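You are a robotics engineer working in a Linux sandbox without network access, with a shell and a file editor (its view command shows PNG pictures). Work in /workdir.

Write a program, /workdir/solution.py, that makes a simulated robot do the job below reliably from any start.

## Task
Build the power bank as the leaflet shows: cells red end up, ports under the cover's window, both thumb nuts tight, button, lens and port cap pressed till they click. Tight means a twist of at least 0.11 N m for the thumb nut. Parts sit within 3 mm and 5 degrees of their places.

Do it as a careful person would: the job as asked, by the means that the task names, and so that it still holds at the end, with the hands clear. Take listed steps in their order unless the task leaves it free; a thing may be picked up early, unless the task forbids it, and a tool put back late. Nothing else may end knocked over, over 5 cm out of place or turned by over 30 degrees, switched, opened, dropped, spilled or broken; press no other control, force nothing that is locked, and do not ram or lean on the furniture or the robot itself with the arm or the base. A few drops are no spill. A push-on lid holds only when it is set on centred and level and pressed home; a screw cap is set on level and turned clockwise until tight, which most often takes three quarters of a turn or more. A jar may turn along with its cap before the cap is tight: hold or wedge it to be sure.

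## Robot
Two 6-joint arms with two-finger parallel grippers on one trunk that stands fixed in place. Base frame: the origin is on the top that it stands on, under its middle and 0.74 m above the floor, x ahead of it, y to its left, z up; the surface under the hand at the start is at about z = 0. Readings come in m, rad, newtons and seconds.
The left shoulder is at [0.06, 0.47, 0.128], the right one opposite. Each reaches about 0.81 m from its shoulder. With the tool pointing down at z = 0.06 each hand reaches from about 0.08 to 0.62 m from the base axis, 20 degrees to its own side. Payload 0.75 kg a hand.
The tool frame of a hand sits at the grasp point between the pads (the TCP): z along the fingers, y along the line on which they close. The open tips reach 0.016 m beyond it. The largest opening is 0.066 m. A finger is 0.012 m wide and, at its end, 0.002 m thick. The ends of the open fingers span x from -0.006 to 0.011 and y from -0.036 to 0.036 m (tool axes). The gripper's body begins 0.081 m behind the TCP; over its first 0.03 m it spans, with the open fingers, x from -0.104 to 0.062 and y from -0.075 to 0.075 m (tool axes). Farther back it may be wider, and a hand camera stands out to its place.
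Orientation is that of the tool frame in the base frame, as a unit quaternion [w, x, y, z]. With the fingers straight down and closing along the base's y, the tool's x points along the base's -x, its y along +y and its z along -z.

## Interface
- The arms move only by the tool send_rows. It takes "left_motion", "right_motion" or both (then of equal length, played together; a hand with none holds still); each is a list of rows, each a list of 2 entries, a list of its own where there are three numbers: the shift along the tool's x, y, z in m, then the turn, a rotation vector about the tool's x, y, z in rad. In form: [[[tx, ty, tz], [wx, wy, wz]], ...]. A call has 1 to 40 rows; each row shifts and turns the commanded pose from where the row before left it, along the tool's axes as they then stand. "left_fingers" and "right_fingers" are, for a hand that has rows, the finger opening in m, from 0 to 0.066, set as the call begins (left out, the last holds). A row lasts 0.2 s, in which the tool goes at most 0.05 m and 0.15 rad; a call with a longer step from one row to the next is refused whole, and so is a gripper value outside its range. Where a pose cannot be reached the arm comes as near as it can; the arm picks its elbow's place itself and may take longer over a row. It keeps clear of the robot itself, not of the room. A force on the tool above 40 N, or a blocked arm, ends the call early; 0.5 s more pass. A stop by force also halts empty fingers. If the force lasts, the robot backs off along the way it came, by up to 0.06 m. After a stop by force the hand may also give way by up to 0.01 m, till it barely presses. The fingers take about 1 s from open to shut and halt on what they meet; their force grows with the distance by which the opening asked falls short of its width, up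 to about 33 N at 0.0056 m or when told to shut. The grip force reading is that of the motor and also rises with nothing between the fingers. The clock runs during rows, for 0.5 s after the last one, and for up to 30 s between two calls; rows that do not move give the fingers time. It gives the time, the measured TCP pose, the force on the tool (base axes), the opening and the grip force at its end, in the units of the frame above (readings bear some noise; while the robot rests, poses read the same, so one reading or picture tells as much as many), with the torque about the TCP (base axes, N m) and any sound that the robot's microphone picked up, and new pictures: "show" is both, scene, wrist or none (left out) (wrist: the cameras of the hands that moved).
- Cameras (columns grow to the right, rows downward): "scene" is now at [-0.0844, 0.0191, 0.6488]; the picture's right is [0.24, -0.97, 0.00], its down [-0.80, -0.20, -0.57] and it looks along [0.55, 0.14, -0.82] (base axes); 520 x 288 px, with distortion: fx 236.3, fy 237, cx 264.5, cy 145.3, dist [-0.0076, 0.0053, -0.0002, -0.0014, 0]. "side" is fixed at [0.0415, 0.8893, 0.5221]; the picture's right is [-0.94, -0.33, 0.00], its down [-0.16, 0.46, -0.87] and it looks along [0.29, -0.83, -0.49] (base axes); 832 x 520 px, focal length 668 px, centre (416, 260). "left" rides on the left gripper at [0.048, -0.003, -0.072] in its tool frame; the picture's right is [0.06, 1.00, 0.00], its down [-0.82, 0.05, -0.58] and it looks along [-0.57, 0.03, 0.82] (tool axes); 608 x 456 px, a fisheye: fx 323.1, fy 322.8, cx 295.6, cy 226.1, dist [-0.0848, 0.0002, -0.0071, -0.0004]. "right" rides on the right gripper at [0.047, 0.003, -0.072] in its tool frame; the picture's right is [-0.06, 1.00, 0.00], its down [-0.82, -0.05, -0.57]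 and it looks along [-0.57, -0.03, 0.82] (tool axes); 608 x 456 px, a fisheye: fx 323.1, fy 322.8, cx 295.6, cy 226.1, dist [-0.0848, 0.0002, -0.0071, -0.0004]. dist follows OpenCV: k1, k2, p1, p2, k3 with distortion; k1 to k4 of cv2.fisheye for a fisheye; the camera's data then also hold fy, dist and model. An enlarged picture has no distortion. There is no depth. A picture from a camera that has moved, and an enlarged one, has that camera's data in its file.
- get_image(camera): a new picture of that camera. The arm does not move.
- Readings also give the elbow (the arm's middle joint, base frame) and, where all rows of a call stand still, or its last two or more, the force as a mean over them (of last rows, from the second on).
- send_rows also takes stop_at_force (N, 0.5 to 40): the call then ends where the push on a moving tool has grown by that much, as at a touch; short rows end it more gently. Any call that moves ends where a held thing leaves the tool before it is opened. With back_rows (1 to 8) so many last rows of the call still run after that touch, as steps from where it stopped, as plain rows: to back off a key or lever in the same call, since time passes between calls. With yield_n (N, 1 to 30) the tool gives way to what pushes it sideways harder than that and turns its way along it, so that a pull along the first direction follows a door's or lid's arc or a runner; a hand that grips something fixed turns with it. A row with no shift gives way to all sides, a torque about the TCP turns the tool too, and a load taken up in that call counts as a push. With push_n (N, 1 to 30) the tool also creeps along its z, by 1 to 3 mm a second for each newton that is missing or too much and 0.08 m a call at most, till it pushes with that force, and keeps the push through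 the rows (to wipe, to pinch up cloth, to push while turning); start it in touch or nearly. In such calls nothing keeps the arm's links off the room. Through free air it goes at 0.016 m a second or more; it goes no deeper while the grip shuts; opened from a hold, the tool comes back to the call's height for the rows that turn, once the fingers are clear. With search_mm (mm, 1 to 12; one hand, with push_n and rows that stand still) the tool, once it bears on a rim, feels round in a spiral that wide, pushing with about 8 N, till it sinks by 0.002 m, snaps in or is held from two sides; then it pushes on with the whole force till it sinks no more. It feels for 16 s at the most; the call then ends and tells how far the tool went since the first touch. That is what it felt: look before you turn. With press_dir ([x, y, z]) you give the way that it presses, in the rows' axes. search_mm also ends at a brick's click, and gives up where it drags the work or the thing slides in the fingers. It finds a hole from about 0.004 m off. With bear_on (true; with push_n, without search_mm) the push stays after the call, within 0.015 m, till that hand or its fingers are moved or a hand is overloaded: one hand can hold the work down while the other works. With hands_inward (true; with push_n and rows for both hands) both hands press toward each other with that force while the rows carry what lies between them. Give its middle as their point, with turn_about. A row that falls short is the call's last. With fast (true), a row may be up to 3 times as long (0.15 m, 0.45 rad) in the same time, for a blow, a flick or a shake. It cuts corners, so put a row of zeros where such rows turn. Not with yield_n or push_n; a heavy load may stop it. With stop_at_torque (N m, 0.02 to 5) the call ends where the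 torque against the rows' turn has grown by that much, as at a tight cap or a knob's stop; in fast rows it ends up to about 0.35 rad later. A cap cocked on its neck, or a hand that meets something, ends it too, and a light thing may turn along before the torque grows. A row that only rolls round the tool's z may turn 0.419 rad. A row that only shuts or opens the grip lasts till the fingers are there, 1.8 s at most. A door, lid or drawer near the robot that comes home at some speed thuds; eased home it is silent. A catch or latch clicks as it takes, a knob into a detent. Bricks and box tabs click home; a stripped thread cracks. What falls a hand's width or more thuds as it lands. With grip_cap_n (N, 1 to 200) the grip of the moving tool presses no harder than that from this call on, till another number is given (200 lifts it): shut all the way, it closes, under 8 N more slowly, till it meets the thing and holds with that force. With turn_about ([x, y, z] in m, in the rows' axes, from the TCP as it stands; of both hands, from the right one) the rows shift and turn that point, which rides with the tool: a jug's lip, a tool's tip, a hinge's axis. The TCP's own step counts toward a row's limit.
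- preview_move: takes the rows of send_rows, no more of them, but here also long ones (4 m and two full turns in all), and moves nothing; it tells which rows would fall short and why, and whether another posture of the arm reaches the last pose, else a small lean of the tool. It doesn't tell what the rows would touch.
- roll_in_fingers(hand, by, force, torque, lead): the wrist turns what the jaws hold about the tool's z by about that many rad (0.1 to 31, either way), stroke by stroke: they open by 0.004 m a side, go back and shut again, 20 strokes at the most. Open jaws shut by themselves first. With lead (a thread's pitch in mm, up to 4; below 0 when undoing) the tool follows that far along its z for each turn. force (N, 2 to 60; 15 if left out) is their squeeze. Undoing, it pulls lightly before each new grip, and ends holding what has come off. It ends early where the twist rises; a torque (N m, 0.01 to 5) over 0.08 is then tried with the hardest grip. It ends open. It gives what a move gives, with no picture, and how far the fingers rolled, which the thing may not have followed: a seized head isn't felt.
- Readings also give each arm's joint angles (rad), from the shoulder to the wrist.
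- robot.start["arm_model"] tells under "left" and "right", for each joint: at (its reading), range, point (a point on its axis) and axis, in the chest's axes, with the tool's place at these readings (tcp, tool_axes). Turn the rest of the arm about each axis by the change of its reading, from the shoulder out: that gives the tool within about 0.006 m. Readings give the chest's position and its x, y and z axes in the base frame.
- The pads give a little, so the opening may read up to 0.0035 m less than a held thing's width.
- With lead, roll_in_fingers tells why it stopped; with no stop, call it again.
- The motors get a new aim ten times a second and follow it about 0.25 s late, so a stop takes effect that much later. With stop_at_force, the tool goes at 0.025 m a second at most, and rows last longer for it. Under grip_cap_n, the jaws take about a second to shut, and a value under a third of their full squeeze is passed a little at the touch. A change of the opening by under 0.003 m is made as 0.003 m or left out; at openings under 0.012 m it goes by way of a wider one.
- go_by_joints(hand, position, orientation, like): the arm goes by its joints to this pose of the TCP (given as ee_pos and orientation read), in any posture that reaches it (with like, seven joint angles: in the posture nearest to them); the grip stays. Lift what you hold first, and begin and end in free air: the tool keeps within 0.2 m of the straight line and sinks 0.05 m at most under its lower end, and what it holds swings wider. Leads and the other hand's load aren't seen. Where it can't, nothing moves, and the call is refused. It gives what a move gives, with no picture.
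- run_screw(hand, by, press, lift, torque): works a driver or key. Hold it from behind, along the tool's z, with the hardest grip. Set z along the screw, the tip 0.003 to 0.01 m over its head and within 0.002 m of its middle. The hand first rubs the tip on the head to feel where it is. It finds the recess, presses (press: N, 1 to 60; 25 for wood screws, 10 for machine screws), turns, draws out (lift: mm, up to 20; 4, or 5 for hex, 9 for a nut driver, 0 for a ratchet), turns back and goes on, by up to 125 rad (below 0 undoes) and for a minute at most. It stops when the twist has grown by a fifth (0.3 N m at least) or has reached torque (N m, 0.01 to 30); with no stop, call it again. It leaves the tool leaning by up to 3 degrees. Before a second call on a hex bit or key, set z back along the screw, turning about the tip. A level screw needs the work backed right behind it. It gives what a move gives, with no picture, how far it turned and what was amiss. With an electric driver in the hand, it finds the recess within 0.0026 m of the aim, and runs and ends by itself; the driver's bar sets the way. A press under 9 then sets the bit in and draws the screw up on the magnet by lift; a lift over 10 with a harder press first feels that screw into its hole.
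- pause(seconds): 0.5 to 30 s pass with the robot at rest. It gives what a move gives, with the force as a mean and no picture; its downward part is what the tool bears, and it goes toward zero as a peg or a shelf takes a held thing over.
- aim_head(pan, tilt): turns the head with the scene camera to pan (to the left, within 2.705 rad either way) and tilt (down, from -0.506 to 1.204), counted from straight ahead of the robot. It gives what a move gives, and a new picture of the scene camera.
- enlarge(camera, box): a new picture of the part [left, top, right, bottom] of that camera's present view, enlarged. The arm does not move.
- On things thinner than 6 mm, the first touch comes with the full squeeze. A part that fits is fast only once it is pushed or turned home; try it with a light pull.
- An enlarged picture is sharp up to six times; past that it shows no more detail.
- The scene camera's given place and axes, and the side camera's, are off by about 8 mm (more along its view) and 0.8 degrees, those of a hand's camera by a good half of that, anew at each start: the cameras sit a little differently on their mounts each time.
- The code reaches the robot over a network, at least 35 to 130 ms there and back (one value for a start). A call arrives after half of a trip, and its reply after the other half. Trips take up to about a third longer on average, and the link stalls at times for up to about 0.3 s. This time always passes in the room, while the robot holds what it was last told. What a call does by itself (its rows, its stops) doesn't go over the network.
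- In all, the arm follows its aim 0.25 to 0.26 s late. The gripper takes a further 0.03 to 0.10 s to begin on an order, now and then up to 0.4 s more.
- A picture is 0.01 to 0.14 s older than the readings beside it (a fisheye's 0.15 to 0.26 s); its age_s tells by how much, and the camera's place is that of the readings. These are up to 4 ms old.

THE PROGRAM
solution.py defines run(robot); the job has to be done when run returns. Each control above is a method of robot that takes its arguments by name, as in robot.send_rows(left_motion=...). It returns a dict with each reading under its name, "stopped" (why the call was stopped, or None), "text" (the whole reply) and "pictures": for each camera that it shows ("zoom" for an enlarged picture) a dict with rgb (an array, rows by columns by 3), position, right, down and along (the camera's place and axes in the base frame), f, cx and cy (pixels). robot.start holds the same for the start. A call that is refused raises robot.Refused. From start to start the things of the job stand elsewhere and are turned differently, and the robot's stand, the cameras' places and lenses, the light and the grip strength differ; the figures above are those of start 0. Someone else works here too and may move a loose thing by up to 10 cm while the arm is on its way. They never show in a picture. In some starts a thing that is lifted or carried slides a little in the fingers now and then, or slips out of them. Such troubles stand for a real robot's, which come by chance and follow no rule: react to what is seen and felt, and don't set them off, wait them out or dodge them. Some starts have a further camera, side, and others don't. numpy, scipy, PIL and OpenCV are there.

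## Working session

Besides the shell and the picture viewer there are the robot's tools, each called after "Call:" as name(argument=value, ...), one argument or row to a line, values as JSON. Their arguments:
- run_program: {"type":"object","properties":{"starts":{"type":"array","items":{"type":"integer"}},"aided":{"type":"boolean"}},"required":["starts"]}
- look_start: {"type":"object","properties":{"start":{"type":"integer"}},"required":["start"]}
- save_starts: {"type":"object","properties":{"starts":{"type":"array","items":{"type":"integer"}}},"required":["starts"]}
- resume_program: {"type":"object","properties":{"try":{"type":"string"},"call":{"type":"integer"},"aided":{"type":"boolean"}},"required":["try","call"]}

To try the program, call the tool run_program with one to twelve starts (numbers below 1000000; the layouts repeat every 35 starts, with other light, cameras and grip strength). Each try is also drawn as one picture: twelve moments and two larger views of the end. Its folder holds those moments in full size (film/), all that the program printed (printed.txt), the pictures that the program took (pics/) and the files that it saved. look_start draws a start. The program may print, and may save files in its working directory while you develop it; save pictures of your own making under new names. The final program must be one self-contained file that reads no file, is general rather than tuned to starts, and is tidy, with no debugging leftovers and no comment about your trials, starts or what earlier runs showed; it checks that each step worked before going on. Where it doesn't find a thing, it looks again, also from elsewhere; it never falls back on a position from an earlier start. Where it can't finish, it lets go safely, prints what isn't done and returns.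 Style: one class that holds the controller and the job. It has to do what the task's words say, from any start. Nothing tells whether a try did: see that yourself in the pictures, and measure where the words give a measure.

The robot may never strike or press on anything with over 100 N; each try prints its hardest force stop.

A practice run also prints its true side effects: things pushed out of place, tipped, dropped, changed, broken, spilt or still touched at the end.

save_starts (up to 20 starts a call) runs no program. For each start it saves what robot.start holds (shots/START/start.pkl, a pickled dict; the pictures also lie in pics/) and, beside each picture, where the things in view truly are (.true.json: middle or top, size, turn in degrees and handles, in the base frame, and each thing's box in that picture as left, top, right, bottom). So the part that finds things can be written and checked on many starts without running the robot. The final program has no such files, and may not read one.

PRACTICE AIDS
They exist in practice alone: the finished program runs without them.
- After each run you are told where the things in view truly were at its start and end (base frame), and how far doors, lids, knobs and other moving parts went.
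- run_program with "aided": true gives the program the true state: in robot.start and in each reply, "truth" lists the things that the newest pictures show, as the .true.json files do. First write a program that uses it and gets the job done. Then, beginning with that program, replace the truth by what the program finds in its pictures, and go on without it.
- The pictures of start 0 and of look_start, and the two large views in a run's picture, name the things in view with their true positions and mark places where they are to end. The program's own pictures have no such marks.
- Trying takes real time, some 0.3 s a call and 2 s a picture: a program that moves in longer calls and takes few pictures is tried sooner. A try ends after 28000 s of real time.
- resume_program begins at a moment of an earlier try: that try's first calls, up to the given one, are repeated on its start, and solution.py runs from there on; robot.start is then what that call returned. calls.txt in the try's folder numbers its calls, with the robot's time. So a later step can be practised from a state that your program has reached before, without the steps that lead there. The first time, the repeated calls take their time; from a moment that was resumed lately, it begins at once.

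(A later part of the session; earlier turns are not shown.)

```bash
cd /workdir; cat src/f_hand.py
```

```text
    # ---- fine moves

    def line_up(self, arm, pose, point, above=0.0, length=0.0, tolerance=0.55 * MM):
        """Stops the tool so that the shoulder alone, in lowering it by above, brings its point onto that of the pose.

        The heavy joints stick and slip, so the wrist takes out what they miss. Length is how far
        from the point a turn about the vertical matters. Tells whether the tool got near.
        """
        goal = self.joints(arm, pose)
        slope = slopes(lambda q: self.tool(arm, q) @ frame(point), goal)[1]
        slope *= np.array([1, 1, 1, 0.02, 0.02, length + 0.005])[:, None]
        lift = np.eye(6)[1] * above / slope[2, 1]
        blocked = self.follow(arm, [(arm.q + goal + lift) / 2] + [goal + lift] * 2)["stopped"]
        change = np.zeros(6)
        for attempt in range(8):
            if blocked or self.nudge(arm, change, shake=True)["stopped"]:
                return False
            off = arm.q - goal
            off[1] -= slope[2] @ off / slope[2, 1]
            miss = np.linalg.norm((slope @ off)[[0, 1, 5]])
            height = slope[2] @ (arm.q - goal) - above
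            self.note("line", attempt, 1000 * (slope @ off)[[0, 1, 5]], round(1000 * height, 1))
            if miss < tolerance * (1 + 0.1 * attempt) and abs(height) < max(MM, min(0.4 * above, 4 * MM)):
                return True
            change, fine = np.zeros(6), [1, 3, 4, 5][:3 + (length > 0)]
            change[fine] = np.linalg.lstsq(slope[:, fine], slope @ (goal + lift - arm.q), rcond=None)[0]
            tilt = np.linalg.norm(slope[3:5] @ (goal + lift - arm.q - change)) / 0.02
            change[1] *= abs(height) > max(0.7 * MM, min(0.3 * above, 3 * MM))
            if tilt > 0.018 + 0.004 * attempt:
                change = goal + lift - arm.q
        return miss < 2.5 * MM and abs(height) < 6 * MM

    def nudge(self, arm, change, rows=2, shake=False):
        """Turns some joints a little and lets the others rest. One that creeps shows that the aim is off."""
        heavy, wrist = np.array([0, 1, 1, 0, 0, 0], bool), SHAKE[0] > 0
        turned = (np.abs(change) > 0.0007) | wrist
        start, before = arm.q, self.lag(arm, arm.q)
        arm.way = np.where(turned, np.sign(change), arm.way * ~heavy) * ~wrist
        aim = self.lag(arm, start) + np.where(heavy, start, arm.aim - before)
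        offsets = SHAKE if shake else np.zeros((rows + 1, 6))
        progress = np.minimum(np.arange(1, len(offsets) + 1) / rows, 1)
        reply = self.send(arm, aim + np.outer(progress, change * turned) + offsets)
        self.note("   nudge", 1000 * change, 1000 * (arm.q - start))
        crept = (arm.q - start) * (heavy & ~turned & shake)
        arm.aim = arm.aim + 1.5 * crept * (np.abs(crept) > 0.002)
        return reply

    def lower(self, arm, depth):
        """Lowers the tool by the shoulder alone."""
        slope = slopes(lambda q: self.tool(arm, q), arm.q)[1]
        self.nudge(arm, -np.eye(6)[1] * depth / slope[2, 1], 2 + int(depth / (4 * MM)))

    def stir(self, arm, radius):
        """Circles the tool by the wrist, out to a radius and back, while the shoulder keeps its push."""
        angles = np.linspace(0, 4 * np.pi, 17)
        spiral = radius * np.minimum(1.5 * np.sin(angles / 4), 1)[:, None] * np.c_[np.cos(angles), np.sin(angles)]
        self.send(arm, arm.aim + spiral[1:] @ np.eye(6)[3:5])

    def lift(self, arm, height, pace=0.008, way=UP):
        self.move(arm, self.within_reach(arm, shifted(self.tool(arm), *height * way)), pace=pace, free=False)

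    def fingers(self, arm, opening, **options):
        return self.send(arm, [arm.aim], opening, **options)

    # ---- taking and leaving

    def pick(self, plan):
        """Measures the part once more, takes it and lifts it."""
        arm, part, kind, width = plan.arm, plan.part, plan.part.kind, plan.grip.width
        arm.plan, part.sure, opening = plan, False, min(width + 2 * plan.gape, OPEN)
        by_wall = kind is CASE and width < kind.width
        back = plan.start[:3, 2] if by_wall else way_out(plan.start @ plan.grip.pose)
        aslope = back[2] < 0.99
        blocked = self.travel(arm, shifted(plan.start @ plan.grip.pose, *0.03 * back), fingers=opening)["stopped"]
        wide, spread = self.look(arm), (0.004, 0.004, 0.0003, 0.004, 0.004, 0.08)
        rough = fit([wide], kind.edges, plan.start, spread, 3 * MM)
        view = self.close_look(arm, wide, carried(rough.pose, kind.skin))
        found = fit([view], kind.edges, rough.pose, spread, 1 * MM)
        self.note("measure", kind.name, 1000 * gap(plan.start, found.pose), round(rough.share, 2), round(found.share, 2))
        self.fits.append((self.robot.n, kind.name, found.pose, view.pose))
        if max(rough.share, found.share) < 0.45:
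            raise Mishap("it is no longer where it was seen")
        plan.start = part.pose = found.pose
        pose = part.pose @ plan.grip.pose
        near, tolerance = shifted(pose, *0.022 * aslope * back), 0.55 * MM if opening < width + 2 * GAPE else 1 * MM
        if blocked or not self.line_up(arm, near, PAD, 0.018 * (not aslope), tolerance=tolerance):
            arm.barred.append(pose)
            raise Mishap("the hand does not get over it")
        if aslope:
            self.move(arm, pose, pace=0.005)
        else:
            self.lower(arm, self.tool(arm)[2, 3] - pose[2, 3])
        self.note("at grip", 1000 * step(pose, self.tool(arm)))
        self.fingers(arm, 0, grip_cap_n=CASE_SQUEEZE if kind is CASE and not by_wall else 200)
        self.note("shut", arm.width, 1000 * step(pose, self.tool(arm)))
        if not plan.grip.least - 4 * MM < arm.width < width + 2 * MM:
            arm.barred.append(pose)
            raise Mishap("the fingers did not close on it")
        off = carried(inverse(self.tool(arm)) @ pose, PAD) - PAD
        arm.held, arm.grip_width = shifted(inverse(plan.grip.pose), off[0], 0, off[2]), arm.width
        self.lift(arm, 0.025)

    def measure_held(self, arm, wide):
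        """Measures how the part lies in the fingers, in which it may have slid or swung."""
        kind, tool = arm.plan.part.kind, self.tool(arm)
        pose, spread = tool @ arm.held, (0.001, 0.001, 0.001, 0.02, 0.02, 0.02)
        points = carried(pose, kind.skin)
        view = self.close_look(arm, wide, np.vstack([points, points - 0.008 * UP]))
        start, best = pose, fit([wide, view], kind.edges, pose, spread, 1.5 * MM)
        swings = [tool @ frame(PAD, (0, way * angle * DEG, 0)) @ frame(-PAD) @ arm.held
                  for angle in SWINGS for way in (1, -1)]
        for guess in [shifted(pose, *slide) for slide in SLIDES] + swings:
            other = fit([wide, view], kind.edges, guess, spread, 2 * MM)
            if other.share > best.share + 0.06 and other.lead > best.lead:
                start, best = other.pose, other
        found = fit([view], kind.edges, start, spread, 1.5 * MM)
        self.note("held", kind.name, 1000 * gap(pose, found.pose), round(found.share, 2), "from plan", 1000 * step(inverse(arm.plan.grip.pose), inverse(tool) @ found.pose))
        self.fits.append((self.robot.n, kind.name, found.pose, view.pose))
        if found.share > 0.45:
            arm.held = inverse(tool) @ found.pose
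        return found.share > 0.45

    def safe_height(self, arm):
        """The tool's height at which the held part passes over the rods."""
        lowest = carried(self.tool(arm) @ arm.held, arm.plan.part.kind.skin)[:, 2].min()
        return max(ROD_TOP + 0.025 + self.tool(arm)[2, 3] - lowest, 0.17 + 0.05 * (self.tool(arm)[2, 2] > -0.9))

    def set_down(self, arm, place):
        """Leaves the held part at a place on the table."""
        blocked = self.travel(arm, shifted(place @ inverse(arm.held), z=0.025), self.safe_height(arm))["stopped"]
        self.measure_held(arm, self.look(arm))
        pose = place @ inverse(arm.held)
        if blocked or not self.line_up(arm, pose, arm.held[:3, 3], 0.016, tolerance=1.2 * MM):
            arm.barred.append(pose)
            raise Mishap("the hand does not get to a free place")
        self.lower(arm, self.tool(arm)[2, 3] - pose[2, 3] + 0.5 * MM)
        self.note("set", 1000 * gap(place, self.tool(arm) @ arm.held), arm.force)
        self.release(arm)

    def release(self, arm):
        """Opens the fingers a little and draws them away."""
        part = arm.plan.part
        part.pose, arm.held = settled(part.kind, self.tool(arm) @ arm.held), None
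        self.fingers(arm, arm.plan.grip.width + 2 * RELEASE)
        self.lift(arm, 0.03, 0.012, way_out(self.tool(arm)))
        arm.plan = None

    # ---- fitting

    def measure_stack(self, view, guide):
        """Takes the stack's pose from a guide, if that shows well; the stack has some play."""
        def model(eye):
            edges = guide(eye)
            for stage in STAGES[:len(self.fitted)]:
                if stage.kind in SNAPPING:
                    beside = np.linalg.norm(edges[:, :2] - stage.seat[:2, 3], axis=1) > stage.kind.half[0]
                    edges = np.vstack([edges[beside], placed(stage.seat, stage.kind.edges(eye - stage.seat[:3, 3]))])
            return edges

        for part in self.fitted:
            if part.kind is NUT:
                conceal([view], carried(part.pose, NUT.skin * 1.1))
        found = fit([view], model, self.base, (0.001, 0.001, 0.0001, 1e-4, 1e-4, 0.012), 2.5 * MM)
        self.note("stack", 1000 * step(frame(BASE), found.pose), round(found.share, 2), found.count)
        self.fits.append((self.robot.n, ([s.guide for s in STAGES] + [guide]).index(guide), found.pose, view.pose))
        return found.pose if found.share > 0.65 and found.count > 15 else self.base

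    def measure_guide(self, arm, guide, wide):
        """The same, from a close look past the held part."""
        edges = placed(self.base, guide(carried(inverse(self.base), wide.pose[:3, 3])))
        view = self.close_look(arm, wide, edges[:, :3])
        conceal([view], carried(self.tool(arm) @ arm.held, arm.plan.part.kind.skin * 1.05))
        return self.measure_stack(view, guide)

    def off_seat(self, arm, seat):
        """How far the held part is to the side of a seat, and how far above it."""
        off = gap(seat, self.tool(arm) @ arm.held)
        return np.hypot(*off[:2]), off[2]

    def overlook(self, arm, stage, seat):
        """The tool's pose over a seat from which the camera sees the guide beside the held part."""
        pose = shifted(seat, z=stage.entry + max(0.02, stage.crowd + 0.012)) @ inverse(arm.held)
        return shifted(pose, *(-pose[:2, 0] * stage.kind.half[0] * (stage.kind.round and stage.kind is not CELL)))

    def aim_at(self, arm, stage, seat, aside):
        """Measures the held part and its guide, lines them up, and gives the seat's measured pose."""
        kind, wide = stage.kind, self.look(arm)
        if not self.measure_held(arm, wide):
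            raise Mishap("it has shifted in the fingers")
        if stage.guide:
            seat = self.measure_guide(arm, stage.guide, wide) @ inverse(self.base) @ seat
        mouth, point = shifted(seat, *aside, stage.entry) @ inverse(arm.held), arm.held[:3, 3]
        if stage.crowd:
            self.line_up(arm, shifted(mouth, z=stage.crowd), point, 0.006, tolerance=1 * MM)
        self.line_up(arm, mouth, point, 0.005, kind.half[1] * (not kind.round))
        return seat

    def insert(self, arm, stage, planned):
        """Lowers the held part onto its seat."""
        clicks = self.clicks
        for aside in SEEK:
            self.travel(arm, self.overlook(arm, stage, planned), self.safe_height(arm))
            seat = self.aim_at(arm, stage, planned, aside)
            mouth, end = shifted(seat, z=stage.entry), shifted(seat, z=stage.drop)
            self.lower(arm, self.off_seat(arm, mouth)[1] + 0.007)
            self.note("in", 1000 * gap(mouth, self.tool(arm) @ arm.held), arm.force)
            for radius in STIRS * (stage.kind is not CELL):      # a cell would swing in the fingers
                if self.off_seat(arm, mouth)[1] > -3.5 * MM and self.clicks == clicks:
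                    self.stir(arm, radius)
                    self.note("stir", 1000 * gap(mouth, self.tool(arm) @ arm.held), arm.force)
            side, height = self.off_seat(arm, mouth)
            if self.clicks > clicks and stage.kind in SNAPPING:
                return
            if side < 3 * MM and height < -stage.bite:
                if self.off_seat(arm, end)[1] > 2.5 * MM:
                    self.move(arm, end @ inverse(arm.held), pace=0.006, free=False)
                self.note("down", 1000 * gap(end, self.tool(arm) @ arm.held), arm.force, arm.width)
                side, height = self.off_seat(arm, end)
                if side < 4 * MM and height < 3 * MM:
                    return
            self.note("JAM")
            self.lift(arm, 0.01 + stage.crowd - self.off_seat(arm, mouth)[1])
        raise Mishap("it does not go in")

    def roll(self, arm, angle, pace=0.14, **options):
        """Turns the last joint alone to an angle (a lower one is clockwise), and gives the twist that it then bears."""
        count = int(abs(angle - arm.aim[5]) / pace) + 1
        reply = self.send(arm, np.linspace(arm.aim, np.r_[arm.aim[:5], angle], count + 1)[1:], **options)
        self.note("roll %.2f" % arm.q[5], 1000 * self.tool(arm)[:3, 3], arm.force, reply[arm.name + "_ft_torque"], arm.width)
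        return reply[arm.name + "_ft_torque"][2], reply["stopped"]

    def screw(self, arm, seat):
        """Runs a nut down stroke by stroke, nips it up in small steps, and tells whether its twist showed it tight."""
        pose, idle, tight = shifted(seat, z=1 * MM) @ SCREWING.pose, [0.04], False
        pose = self.tool(arm, np.r_[self.joints(arm, pose)[:5], STROKE[0]])
        self.travel(arm, shifted(pose, z=0.03), height=0.16, fingers=NUT.width + 2 * RELEASE)
        self.line_up(arm, pose, PAD * UP, 0.018)
        self.lower(arm, self.tool(arm)[2, 3] - pose[2, 3])
        for _ in range(12):
            if np.linalg.norm(gap(pose, self.tool(arm))[:3]) > 1.5 * MM:
                self.line_up(arm, pose, PAD * UP, tolerance=0.9 * MM)
            self.nudge(arm, np.zeros(6))
            self.fingers(arm, 0, grip_cap_n=200)
            if abs(arm.width - NUT.width) > 3 * MM:
                break
            twist, stopped = self.roll(arm, STROKE[1], stop_at_torque=0.08)
            if stopped:
                twists = [self.roll(arm, arm.aim[5] - 0.06)[0] for _ in range(3)]
                while len(twists) < 8 and np.mean(twists[-3:]) < np.median(idle) + 1.5 * TIGHT:
                    twists.append(self.roll(arm, arm.aim[5] - 0.06)[0])
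                tight = np.mean(twists[-3:]) > np.median(idle) + TIGHT
                break
            idle.append(twist)
            self.fingers(arm, NUT.width + 2 * RELEASE)
            self.roll(arm, STROKE[0], pace=0.4)
        self.fingers(arm, NUT.width + 2 * RELEASE)
        self.lift(arm, 0.03, 0.012)
        return tight

    def press(self, arm, kind, place, pushes):
        """Presses on a part with the shut fingers, ever harder till it clicks."""
        pose, clicks = place @ grip(0.0, kind.height, 0, pad=TIP).pose, self.clicks
        self.travel(arm, shifted(pose, z=0.025), height=0.16, fingers=0, grip_cap_n=200)
        self.line_up(arm, pose, TIP, 0.008)
        self.lower(arm, self.tool(arm)[2, 3] - pose[2, 3] + 2 * MM)
        touching = arm.aim
        self.note("touch", 1000 * gap(pose, self.tool(arm)), arm.force)
        yielding = -slopes(lambda q: self.tool(arm, q) @ frame(-HAND * UP), arm.q)[1][2] / STIFFNESS
        for force in pushes:
            if self.clicks == clicks and not arm.adrift:
                self.send(arm, np.linspace(arm.aim, touching + force * yielding, 3)[1:])
                self.note("push", force, 1000 * gap(pose, self.tool(arm)), arm.force)
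        if not arm.adrift:
            self.send(arm, np.linspace(arm.aim, touching, 4)[1:])
        self.lift(arm, 0.03, 0.012)

    def inspect(self, stage):
        """Looks at the stack from above and gives the pose of the part that was put on."""
        arm, kind, spread = self.left, stage.kind, (0.001, 0.001, 0.002, 0.02, 0.02, 0.02)
        for place, yaw, lean in OVERVIEWS:
            self.travel(arm, tool_pose(BASE + place, yaw * DEG, lean * DEG), height=0.16, fingers=OPEN)
            bounds = carried(self.base, skin(rectangle(0.03, 0.06), 0.04, 0.11, 0.05))
            view, seat = self.close_look(arm, self.look(arm), bounds), self.base @ stage.seat
            fits = [fit([view], kind.edges, shifted(seat, z=height), spread, 2.5 * MM) for height in (0, 0.005, 0.01)]
            found = max(fits, key=lambda guess: guess.share)
            self.fits.append((self.robot.n, kind.name, found.pose, view.pose))
            covered = any(part.kind is COVER for part in self.fitted) or kind is COVER
            view.any_step = 0.0 if covered else 0.5
            self.base = self.measure_stack(view, cover_guide if covered else rod_edges)
            self.note("inspect", kind.name, 1000 * gap(self.base @ stage.seat, found.pose), round(found.share, 2))
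            if found.share > 0.5:
                return found.pose
        raise Mishap("it is not on its seat")

    def secure(self, part, stage, clicks):
        """Tightens or presses a part that is put on, where it needs that, and tells whether it is then in its place."""
        arm, kind, tight = self.left, part.kind, False
        for attempt in range(4):
            part.pose = self.inspect(stage)
            seat = self.base @ stage.seat
            off, upright = gap(seat, part.pose), shifted(seat, *gap(seat, part.pose)[:3])
            if np.hypot(*off[:2]) > 2.5 * MM or tilt_of(part.pose) > 4.5 * DEG:
                return False
            if kind is NUT and not tight:
                tight = attempt < 3 and self.screw(arm, shifted(seat, *off[:2]))
            elif kind in SNAPPING and self.clicks == clicks:
                if attempt < 3:
                    self.press(arm, kind, upright, PUSHES[attempt])
            else:
                return off[2] < 3 * MM
        raise Unfinished(f"the {kind.name} does not " + ("get tight" if kind is NUT else "click"))

    # ---- the job

    def carry_out(self, plan):
        """Makes one planned move and tells whether it fitted the part."""
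        arm, part, stage = plan.arm, plan.part, plan.stage
        self.note("PLAN", arm.name, part.kind.name, "fit" if stage else "shift", round(plan.rating * 1000, 1), "alpha %.0f" % (180 - tilt_of(plan.grip.pose) / DEG), 1000 * plan.start[:3, 3], 1000 * plan.end[:3, 3], "tilts %.0f %.0f" % (180 - tilt_of(plan.start @ plan.grip.pose) / DEG, 180 - tilt_of(plan.end @ plan.grip.pose) / DEG))
        level = tilt_of(part.pose) < LEVEL
        self.pick(plan)
        if stage is None:
            self.set_down(arm, plan.end)
            if not level:
                self.parts = [other for other in self.parts if other is not part]
                self.parts += filter(None, [self.examine(part.kind, part.pose)])
            return False
        clicks = self.clicks
        self.insert(arm, stage, shifted(plan.end, z=-stage.drop))
        self.release(arm)
        return self.accept(part, stage, clicks)

    def accept(self, part, stage, clicks):
        """Counts a part as fitted if it can be secured in its place."""
        if not self.secure(part, stage, clicks):
            self.note("JAM: not in place")
            return False
        self.parts = [other for other in self.parts if other is not part]
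        self.fitted.append(part)
        return True

    def fell_into_place(self, stage):
        """Looks for a missing part on its seat, and tells whether it could be fitted there."""
        with suppress(Mishap):
            self.parts.append(SimpleNamespace(kind=stage.kind, pose=self.inspect(stage), sure=False))
            return self.accept(self.parts[-1], stage, self.clicks)
        return False

    def let_go(self):
        """Puts back what a hand still holds, and lifts the hand clear."""
        for arm in self.arms:
            for _ in range(2):
                if arm.held is not None:
                    with suppress(Mishap):
                        self.set_down(arm, self.refuge(arm))
            if arm.plan:
                arm.held = None
                self.fingers(arm, arm.plan.grip.width + 2 * arm.plan.gape)
                self.lift(arm, 0.03)
                arm.plan = None

    def complete(self, stage):
        """Does one step of the leaflet. After a mishap it looks for the parts again, then also from other sides."""
        mishaps = []
        for _ in range(12):
            try:
                if self.missing(stage.kind) and self.fell_into_place(stage):
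                    return
                if not any(part.kind is stage.kind for part in self.parts):
                    raise Mishap("it is not to be seen")
                if self.carry_out(self.plan(stage, len(mishaps))):
                    return
            except Mishap as mishap:
                self.note("MISHAP", mishap)
                print(f"{stage.kind.name}: {mishap}")
                mishaps.append(mishap)
                self.let_go()
                if len(mishaps) == 5:
                    break
                self.survey(SWEEPS[:len(mishaps)])
        raise Unfinished(f"{stage.kind.name}: {mishaps[-1] if mishaps else 'the hand cannot take it'}")

    def prepare(self):
        """Finds the mat, calibrates the arms on it and finds the parts."""
        for pan, tilt in ((0.25, 0.96), (0.5, 0.9), (0.0, 0.9)):
            self.read(self.robot.aim_head(pan=pan, tilt=tilt))
            if self.find_mat():
                break
            for arm in self.arms:
                self.park(arm)
        else:
            raise Unfinished("the kit's mat is not to be seen")
        for arm in self.arms[::-1]:
            self.calibrate(arm)
        self.survey(SWEEPS[:1])
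        if any(self.missing(stage.kind) for stage in STAGES):
            self.survey(SWEEPS)

    def build(self):
        """Does the whole job, or as much of it as it can, and takes the hands clear."""
        try:
            self.prepare()
            for stage in STAGES:
                self.complete(stage)
            print("The power bank is built.")
        except (Unfinished, Mishap, self.robot.Refused) as trouble:
            print(f"Stopped: {trouble}. Not fitted:", ", ".join(stage.kind.name for stage in STAGES[len(self.fitted):]))
            self.let_go()
        for arm in self.arms:
            self.park(arm)


def run(robot):
    PowerBankBuilder(robot).build()
```

View /workdir/tmp/a.jpg

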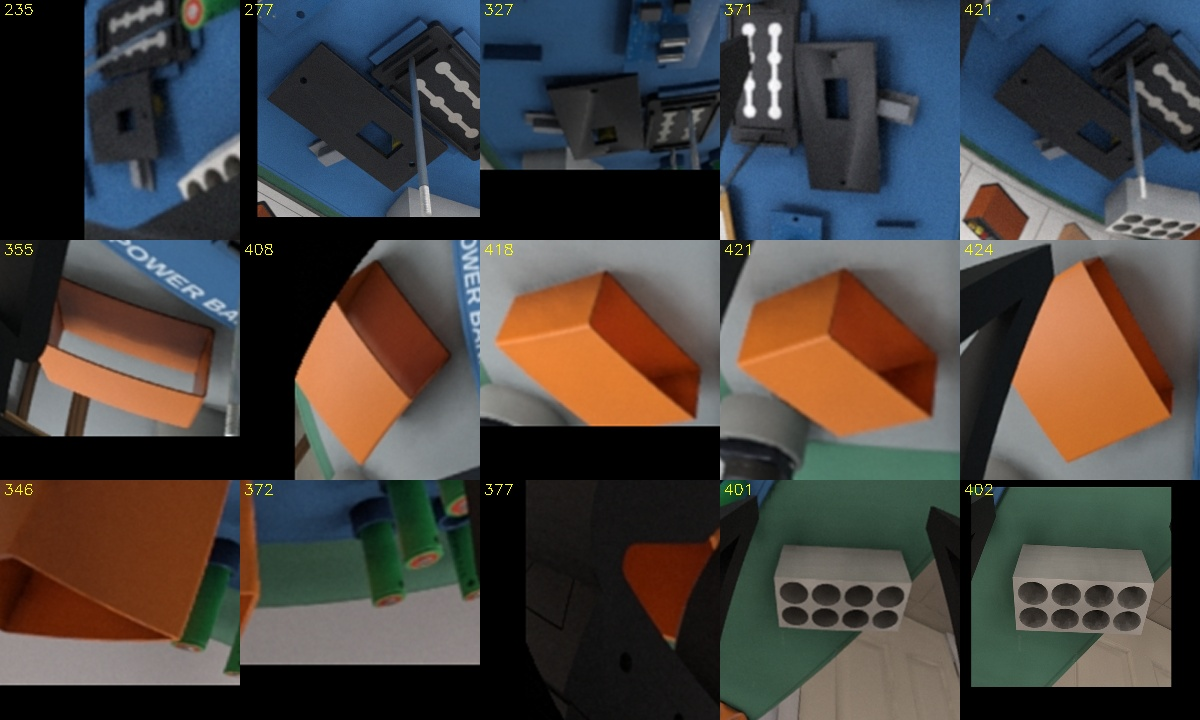

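```bash
cd /workdir; cat src/c_ctl.py
```

```text
# ---------------------------------------------------------------- the job

# An arm's calibration: joint offsets, the place and turn of its foot, those of its camera's mount.
CALIBRATION_SPREAD = np.r_[[0.008] * 3, [0.04] * 3, [0.012, 0.012, 0.005], [0.008, 0.008, 0.015],
                           [0.004] * 3, [0.008] * 3]
VIEW_NOISE = np.r_[[0.13 * MM] * 3, [0.0005] * 3]
TRAVEL = 0.19                                     # a tool height above everything on the mat
# Tool poses that show each hand camera the mat: the place, then yaw, lean and tip in degrees.
CALIBRATION_POSES = {
    "left": (((0.31, 0.14, 0.21), 0, -12, 0), ((0.29, 0.15, 0.19), -45, 0, 0), ((0.308, 0.17, 0.17), -90, 0, 0),
             ((0.29, 0.20, 0.18), -90, 25, 0), ((0.30, 0.06, 0.17), -90, 5, 0), ((0.308, 0.10, 0.18), -90, -25, 0),
             ((0.22, 0.14, 0.18), -90, 0, 25), ((0.37, 0.16, 0.18), -90, 0, -25), ((0.30, 0.28, 0.18), -90, -8, 0),
             ((0.308, 0.18, 0.18), 60, -8, 0), ((0.33, 0.27, 0.21), 0, -15, 0)),
    "right": (((0.30, -0.05, 0.20), 0, -12, 0), ((0.26, -0.07, 0.17), 45, 0, 0), ((0.26, -0.11, 0.16), 90, 15, 0),
              ((0.26, -0.03, 0.16), 90, -15, 0), ((0.32, -0.06, 0.16), 90, 0, 22), ((0.19, -0.05, 0.16), 70, 0, -22),
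              ((0.22, -0.05, 0.14), 10, 10, 0))}
# Rounds of looks over the table: the arm, the tool's place, its yaw and its leans.
SWEEPS = ([("left", (0.32, y, 0.2), 0, (-24, -4, 16)) for y in (0.48, 0.29, 0.09)]
          + [("right", (0.32, -0.12, 0.2), 0, (-24, -4, 16))],
          [("left", (x, y, 0.21), -90, (-20, 15))
           for x, y in ((0.39, 0.2), (0.39, 0.45), (0.22, 0.5), (0.19, 0.25), (0.27, 0.05))]
          + [("right", (x, -0.12, 0.2), 90, (-20, 15)) for x in (0.2, 0.38)])
OVERVIEWS = (((-0.005, 0, 0.16), 0, 24), ((0, 0.01, 0.17), -90, 5))      # of the stack: from the base plate, yaw, lean
PARK = (0.33, 0.42, 0.24)                         # from the robot's base, to the arm's own side
# Offsets at which a part is lowered again if it does not go in.
SEEK = np.array([(0, 0), (0, 0), (1, 0), (-1, 0), (0, 1), (0, -1)]) * 1.2 * MM
# How a part may have slid in the fingers, and by how many degrees it may have swung.
SLIDES = MM * np.array([(0, 0, -3), (0, 0, -6), (0, 0, -9), (3, 0, -2), (-3, 0, -2),
                        (0, 3, -2), (0, -3, -2), (0, 0, 3)])
SWINGS = (4, 9, 15, 21, 27, 33, 39, 45)
SHAKE = np.outer((11, -9, 7, -5, 3, 0), (0, 0, 0, 1, 1, 1)) / 1000                 # leaves the wrist amid its friction
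STIRS = (0.01, 0.018, 0.026)                      # rad, by which the wrist circles a part that rests on its guide
STROKE = (2.7, -2.3)                              # the last joint's angles between which it turns a nut
STIFFNESS = 260                                   # N m/rad, of shoulder and elbow
PUSHES = ((14, 21, 27, 32, 42), (21, 32, 50), (26, 55))      # N, for the first, second and third try
CASE_SQUEEZE = 15                                 # N, across its thin walls
TIGHT = 0.11                                      # N m
ROOMY = 1 * MM                                    # the rating of a grip that is good enough
LEVEL = 8 * DEG                                   # the tilt up to which a part stays as it is put down
NEXT_TO = 0.13                                    # how near a part may be to be in the way of another
GAPE, RELEASE = 5 * MM, 3 * MM                    # how far each finger stands off a part before and after a grip
NARROW = 2.5 * MM                                 # and before a grip in a tight place


class Unfinished(Exception):
    """A step that could not be done."""


class Mishap(Exception):
    """Something went wrong that another try can put right."""


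class PowerBankBuilder:
    """Calibrates the arms, then fetches and fits the parts in the leaflet's order."""

    def __init__(self, robot):
        self.robot = robot
        self.left, self.right = self.arms = [
            SimpleNamespace(name=name, side=side, foot=np.eye(4), mount=None, calibration=np.zeros(18), sightings=[],
                            q=None, aim=None, way=np.zeros(6), trim=np.zeros((2, 6)), adrift=False, unanchored=0,
                            rested=True, width=OPEN, plan=None, held=None, grip_width=0.0, barred=[])
            for name, side in (("left", 1), ("right", -1))]
        self.parts, self.fitted, self.base, self.clicks = [], [], frame(BASE), 0
        self.leaflet = frame((MAT_HIGH[0] + 0.015, 0, 0))      # till it is measured, as near as it could stand
        self.read(robot.start)
        for arm in self.arms:
            arm.mount = inverse(forward(arm.side, arm.q)) @ given_pose(self.picture(arm.name))
            self.lose_aim(arm)

    # ---- readings and moves

    def read(self, reply):
        """Takes in a reply. The joint angles are refined by the finer reading of the tool's pose."""
        for arm in self.arms:
            q = np.delete(reply[arm.name + "_joint angles"], 2)
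            told = frame(reply[arm.name + "_ee_pos"])
            told[:3, :3] = Rotation.from_quat(np.roll(reply[arm.name + "_orientation"], -1)).as_matrix()
            pose, slope = slopes(lambda joints: forward(arm.side, joints), q)
            weighted = slope.T * np.r_[[1e8] * 3, [1e6] * 3]
            arm.q = q + np.linalg.solve(weighted @ slope + 2e6 * np.eye(6), weighted @ gap(pose, told))
            arm.width = reply[arm.name + "_grip_width"]
        self.clicks += any(word in str(reply.get("heard")) for word in ("snap", "click"))
        return reply

    def tool(self, arm, q=None, calibration=None):
        """The tool's true pose on the mat."""
        c = arm.calibration if calibration is None else calibration
        return frame(c[6:9], c[9:12]) @ arm.foot @ forward(arm.side, (arm.q if q is None else q) + c[:6])

    def mount(self, arm, calibration=None):
        """The camera's true pose on the tool."""
        c = arm.calibration if calibration is None else calibration
        return frame(c[12:15], c[15:]) @ arm.mount

    def joints(self, arm, pose):
        """The joint readings at which the tool truly has this pose."""
        c = arm.calibration
        return joints_for(arm.side, inverse(frame(c[6:9], c[9:12]) @ arm.foot) @ pose) - c[:6]

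    def reaches(self, arm, pose):
        """Whether the joints allow a pose, with the elbow well bent and the arm clear of the trunk."""
        q = self.joints(arm, pose)
        wrist, *hand = carried(inverse(arm.foot) @ pose, [(0, 0, -HAND), (-0.1, 0, -0.1), (0.06, 0, -0.1)])
        from_trunk = np.hypot(*np.r_[hand, np.linspace(wrist, SHOULDER * (1, arm.side, 1), 12)].T[:2])
        within_limits = np.all(q > JOINT_LOW) and np.all(q < JOINT_HIGH)
        return bool(within_limits and q[2] + arm.calibration[2] > 0.4 and from_trunk.min() > 0.105)

    def send(self, arm, aims, fingers=None, **options):
        """Runs the arm through these joint aims, one row each."""
        rows, pose = [], forward(arm.side, arm.aim)
        for aim in aims:
            target = forward(arm.side, aim)
            change = step(pose, target)
            turn = 0.41 if np.abs(change[:5]).max() < 1e-9 else 0.145
            count = int(max(np.linalg.norm(change[:3]) / 0.048, np.linalg.norm(change[3:]) / turn)) + 1
            stops = [between(pose, target, part / count) for part in range(count + 1)]
            rows += [step(a, b).round(9).reshape(2, 3).tolist() for a, b in zip(stops, stops[1:])]
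            pose, arm.aim = target, aim
        if fingers is not None:
            options[arm.name + "_fingers"] = float(fingers) if fingers < OPEN - LEAST_CHANGE else OPEN
        arm.rested, arm.unanchored = False, arm.unanchored + 1
        for first in range(0, len(rows), 40):
            reply = self.read(self.robot.send_rows(**{arm.name + "_motion": rows[first:first + 40]}, **options))
            if reply["stopped"] or "out of reach" in reply["text"]:
                self.lose_aim(arm)
                break
        if arm.held is not None and (arm.width < 0.5 * arm.grip_width or "left the tool" in str(reply["stopped"])):
            arm.held = None
            raise Mishap("it slipped out of the fingers")
        return reply

    def lose_aim(self, arm):
        """After a move that the robot steered itself, its aim is known only to be near the tool."""
        arm.aim, arm.way, arm.adrift = arm.q.copy(), np.zeros(6), True

    def lag(self, arm, q):
        """How far the aim has to lead the joints: by their friction and load, and by what earlier moves missed."""
        return friction_lag(arm.side, q, arm.way) + arm.trim[0] + arm.way * arm.trim[1]

    def follow(self, arm, path, free=True, **options):
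        """Runs the arm through these joint angles, aiming ahead of them by what friction holds back."""
        aims, last = [], arm.q
        for q in path:
            moved = np.abs(q - last) > 0.0015
            arm.way = np.where(moved, np.sign(q - last), arm.way)
            last = np.where(moved, q, last)
            aims.append(q + self.lag(arm, q))
        moved = np.abs(path[-1] - arm.q) > 0.01
        reply = self.send(arm, aims, **options)
        if free and not arm.adrift and not reply["stopped"]:
            arm.trim += np.array([np.ones(6), arm.way]) * moved * np.clip(path[-1] - arm.q, -0.006, 0.006) * 0.08
        return reply

    def move(self, arm, *poses, pace=0.04, **options):
        """Moves the tool in straight lines through the poses, by pace a row, and eases into the last."""
        path, start = [], self.tool(arm)
        for pose in poses:
            change = gap(start, pose)
            swing = np.abs(self.joints(arm, pose) - self.joints(arm, start)).max()
            count = int(max(np.linalg.norm(change[:3]) / pace, max(swing, np.linalg.norm(change[3:])) / 0.13)) + 1
            parts = np.arange(1, count + 1) / count
            if pose is poses[-1] and np.linalg.norm(change[:3]) / count > 0.012:
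                parts = np.r_[parts[:-1], 1 - 0.3 / count, 1]
            path += [self.joints(arm, self.blend(arm, start, pose, part)) for part in parts]
            start = pose
        return self.follow(arm, path, **options)

    def blend(self, arm, start, end, part):
        """A pose on the way; the wrist turns the way round that its joints allow."""
        first, last = self.joints(arm, start), self.joints(arm, end)
        if np.abs(last - first)[3:].max() < 0.5:
            return between(start, end, part)
        pose = self.tool(arm, first + part * (last - first))
        pose[:3, 3] = start[:3, 3] + part * (end[:3, 3] - start[:3, 3])
        return self.within_reach(arm, pose)

    def anchor(self, arm):
        """In free air, makes the robot's aim a known one again; it creeps a little with every call."""
        aim = arm.q + self.lag(arm, arm.q)
        pose = forward(arm.side, aim)
        try:
            self.read(self.robot.go_by_joints(
                hand=arm.name, position=pose[:3, 3].tolist(), like=np.insert(arm.q, 2, 0).tolist(),
                orientation=np.roll(Rotation.from_matrix(pose[:3, :3]).as_quat(), 1).tolist()))
            arm.aim, arm.adrift, arm.unanchored = aim, False, 0
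        except self.robot.Refused:
            pass

    # ---- pictures

    def picture(self, camera, box=None):
        if box is None:
            return self.robot.get_image(camera=camera)["pictures"][camera]
        return self.robot.enlarge(camera=camera, box=[int(side) for side in box])["pictures"]["zoom"]

    def look(self, arm, box=None):
        """A view of the hand's camera once the arm is at rest, with the fingers masked out."""
        if not arm.rested:
            self.read(self.robot.pause(seconds=0.5))
            arm.rested = True
        mount = self.mount(arm)
        holding = arm.held is not None
        fingers = [carried(inverse(mount), corners) for corners in finger_points(arm.width + holding * 1.5 * MM)]
        view = make_view(self.picture(arm.name, box), self.tool(arm) @ mount, fingers)
        view.any_step = 0.5 * holding
        return view

    def close_look(self, arm, wide, points):
        """An enlarged view of the points."""
        spots = pixels(wide, points)
        size = np.array(wide.clear.shape[::-1])
        side = np.clip(np.ptp(spots, axis=0).max() + 24, 104, size[1])
        corner = np.clip((spots.min(0) + spots.max(0) - side) / 2, 0, size - side)
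        view = self.look(arm, np.r_[corner, corner + side])
        view.centre += 0.5 * view.focal / wide.focal
        return view

    # ---- calibration

    def find_mat(self):
        """Places the mat roughly from the head camera, by its blue and its orange plate."""
        picture = self.picture("scene")
        view, grain, low = make_view(picture, given_pose(picture)), 4 * MM, np.array([-0.05, -0.6])
        colours, shown = mosaic([view], grid(low, (0.75, 0.9), grain, MAT_TOP))
        red, green, blue = np.moveaxis(colours / (colours.sum(2, keepdims=True) + 30), 2, 0)
        evidence = np.where(blue - np.maximum(green, red + 0.06) > 0.04, 1.0, -0.6 * (colours.sum(2) > 170)) * shown
        size = np.round((MAT_HIGH - MAT_LOW) / grain).astype(int)
        best = (0, None)
        for yaw in np.arange(-20, 21, 2) * DEG:
            template = np.zeros(size + 50, np.float32)
            corners = carried(frame(turn=(0, 0, yaw)), [(x, y, 0) for x, y in ((1, 1), (1, -1), (-1, -1), (-1, 1))]
                              * np.r_[size / 2, 0])[:, :2] + (size + 49) / 2
            cv2.fillConvexPoly(template, np.round(corners[:, ::-1]).astype(np.int32), 1)
            score = cv2.matchTemplate(evidence.astype(np.float32), template, cv2.TM_CCORR) / template.sum()
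            if score.max() > best[0]:
                middle = low + (np.array(np.unravel_index(score.argmax(), score.shape)) + (size + 49) / 2) * grain
                best = score.max(), frame((*middle, 0), (0, 0, yaw)) @ frame((*(MAT_LOW + MAT_HIGH) / -2, 0))
        if best[0] < 0.15:
            return False
        guesses = [fit([view], mat_edges, pose, (0.02, 0.02, 0.001, 0.002, 0.002, 0.05), 8 * MM)
                   for pose in scan(view, mat_edges, [best[1]], 0.03)]
        mat = max(guesses, key=lambda guess: guess.share).pose
        for arm in self.arms:
            arm.foot = inverse(frame((*mat[:2, 3], 0), (0, 0, yaw_of(mat))))
        return True

    def solve_calibration(self, arm):
        """Fits the arm's calibration to all its sightings of the mat and gives its covariance."""
        for _ in range(2):
            information = np.diag(CALIBRATION_SPREAD ** -2)
            pull = -information @ arm.calibration
            for q, camera, weight in arm.sightings:
                pose, slope = slopes(lambda c: self.tool(arm, q, c) @ self.mount(arm, c), arm.calibration)
                miss = gap(pose, camera)
                weight = weight / (1 + miss @ weight @ miss / 30) if len(arm.sightings) > 3 else weight
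                information += slope.T @ weight @ slope
                pull += slope.T @ weight @ miss
            arm.calibration = arm.calibration + np.linalg.solve(information, pull)
        return np.linalg.inv(information)

    def sight_mat(self, arm, covariance):
        """Measures the camera's pose against the mat and adds it to the arm's sightings, if the fit is good."""
        view = self.look(arm)
        slope = slopes(lambda c: self.tool(arm, None, c) @ self.mount(arm, c), arm.calibration)[1]
        spread = np.sqrt(np.diag(slope @ covariance @ slope.T)) + VIEW_NOISE
        doubt = 2 * (spread[:3].max() + 0.25 * spread[3:].max())
        pivot = frame((*view.pose[:2, 3], 0))
        starts = [pivot]

        def model(eye):
            return placed(inverse(pivot), mat_edges(eye + pivot[:3, 3]))

        if doubt > 5 * MM:
            turns = [pivot @ frame(turn=(0, 0, yaw)) for yaw in np.array((0, -1.2, 1.2)) * spread[5]]
            starts = scan(view, model, turns, min(doubt, 0.045), 6)
        fits = [fit([view], model, start, (0.02,) * 3 + (0.06,) * 3, min(doubt + 2 * MM, 7 * MM)) for start in starts]
        found = max(fits, key=lambda guess: guess.share * guess.count, default=None)
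        if found is None or found.share < 0.5:
            return False
        camera = pivot @ inverse(found.pose) @ view.pose
        lever = np.eye(6)
        lever[:3, 3:] = np.cross(camera[:3, 3] - pivot[:3, 3], np.eye(3))
        scatter = lever @ np.linalg.inv(found.information + np.eye(6)) @ lever.T + np.diag(VIEW_NOISE ** 2)
        arm.sightings.append((arm.q, camera, np.linalg.inv(scatter)))
        return True

    def within_reach(self, arm, pose):
        """The pose, drawn toward the shoulder as far as needed."""
        toward = carried(arm.foot, SHOULDER * (1, arm.side, 1))[:2] - pose[:2, 3]
        for part in np.arange(0, 0.5, 0.01):
            if self.reaches(arm, shifted(pose, *(toward * part))):
                break
        return shifted(pose, *(toward * part))

    def park(self, arm):
        """Takes the hand up and to its own side."""
        pose = arm.foot @ tool_pose(np.multiply(PARK, (1, arm.side, 1)), 0)
        if np.linalg.norm(gap(self.tool(arm), pose)[:2]) > 0.05:
            self.hop(arm, pose)

    def column(self, arm, pose, height):
        """Poses that rise from a pose to a height, as straight up as the arm's reach allows."""
        rise = height - pose[2, 3]
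        count = int(rise / 0.05) + 1 if rise > 0.01 else 0
        poses = [self.within_reach(arm, shifted(pose, z=rise * (index + 1) / count)) for index in range(count)]
        return poses[-1:] if count and np.allclose(poses[-1][:2, 3], pose[:2, 3]) else poses

    def hop(self, arm, pose, height=TRAVEL, **options):
        """Goes to a pose by way of a safe height."""
        if arm.adrift or arm.unanchored > 25:
            rise = self.column(arm, self.tool(arm), height)
            if rise:
                self.move(arm, *rise)
            self.anchor(arm)
        up, down = self.column(arm, self.tool(arm), height), self.column(arm, pose, height)[::-1]
        return self.move(arm, *up, *down, pose, **options)

    def travel(self, arm, pose, height=TRAVEL, **options):
        """The same, with the other arm out of the way."""
        self.park(self.left if arm is self.right else self.right)
        return self.hop(arm, pose, height, **options)

    def calibrate(self, arm):
        """Shows the camera the mat from all sides."""
        covariance = np.diag(CALIBRATION_SPREAD ** 2)
        for place, *angles in CALIBRATION_POSES[arm.name] * 2:
            if len(arm.sightings) == len(CALIBRATION_POSES[arm.name]):
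                break
            self.travel(arm, self.within_reach(arm, tool_pose(place, *np.radians(angles))), height=0.14)
            if self.sight_mat(arm, covariance):
                covariance = self.solve_calibration(arm)
        if len(arm.sightings) < 5:
            raise Unfinished(f"the {arm.name} hand's camera does not find the mat")
```

```bash
cd /workdir; grep -v "nudge\|line " runs/084_start169/printed.txt | cut -c1-260 | tail -60; echo ======; grep -v "nudge\|line " runs/084_start166/printed.txt | cut -c1-260 | tail -30; ls runs/084_start166 runs/084_start169; cat dev/t103.py
```

```text
cage >(448 276 28 t0) f5
 176 at 440 269 172 > [250 not seen] >(483 296 31 t81) s3 s4 f5 [415 rs did not close on it]
fitted 0 cpu 552.9 clock 899 calls 417
======
case >(413 405 54 t0) f6
 184 at 405 400 138 >(358 372 54 t0) f6
 247 at 339 310 196 >(302 308 60 t17) f5
 307 at 294 305 186 > [364 not seen] > [446 not seen]
fitted 0 cpu 325.0 clock 792 calls 446
runs/084_start166:
calls.txt
ck_s172.pkl
ck_s233.pkl
ck_s295.pkl
ck_s364.pkl
ck_s446.pkl
dev.pkl
film
film.png
log.txt
pics
printed.txt
solution.py

runs/084_start169:
calls.txt
ck_s162.pkl
ck_s250.pkl
ck_s342.pkl
dev.pkl
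film
film.png
log.txt
pics
printed.txt
solution.py
from off import *
r=Run('082_start179');vs=[r.view(l['n']) for l in r.looks if l['n']<=40]
floor=grid((0.02,-0.28),(0.55,0.61),1.5*MM);floor[...,2]=floor_under(floor)
for kind,rests,hue,closely in SOUGHT[3:4]:
    t=time.time();m=matches(vs,kind.edges,rests,floor,30 if hue else 3)
    rated=sorted([(s*(likeness(vs,kind,p,hue) if hue else 1),s,p) for s,p in m],key=lambda e:-e[0])
    print(kind.name,len(rests),'%.1fs'%(time.time()-t))
    for a,s,p in rated[:4]: print('   %.2f %.2f'%(a,s),1000*middle_of(kind,p),'tilt %.0f yaw %.0f'%(tilt_of(p)/DEG,yaw_of(p)/DEG))
    if kind is CASE and hue:
        P=rated[0][2];pts=carried(P,kind.skin);pts=pts[pts[:,2]>.03];c=np.median(mosaic(vs,.35*pts.mean(0)+.65*pts[None])[0][0],axis=0);print(100*c/c.sum())
p=rated[0][2];t=time.time();import main;main.note=print
g=identify([vs[4],vs[-1]],CAGE,p,print);print(time.time()-t,g and (1000*middle_of(CAGE,g.pose),tilt_of(g.pose)/DEG,yaw_of(g.pose)/DEG))
```

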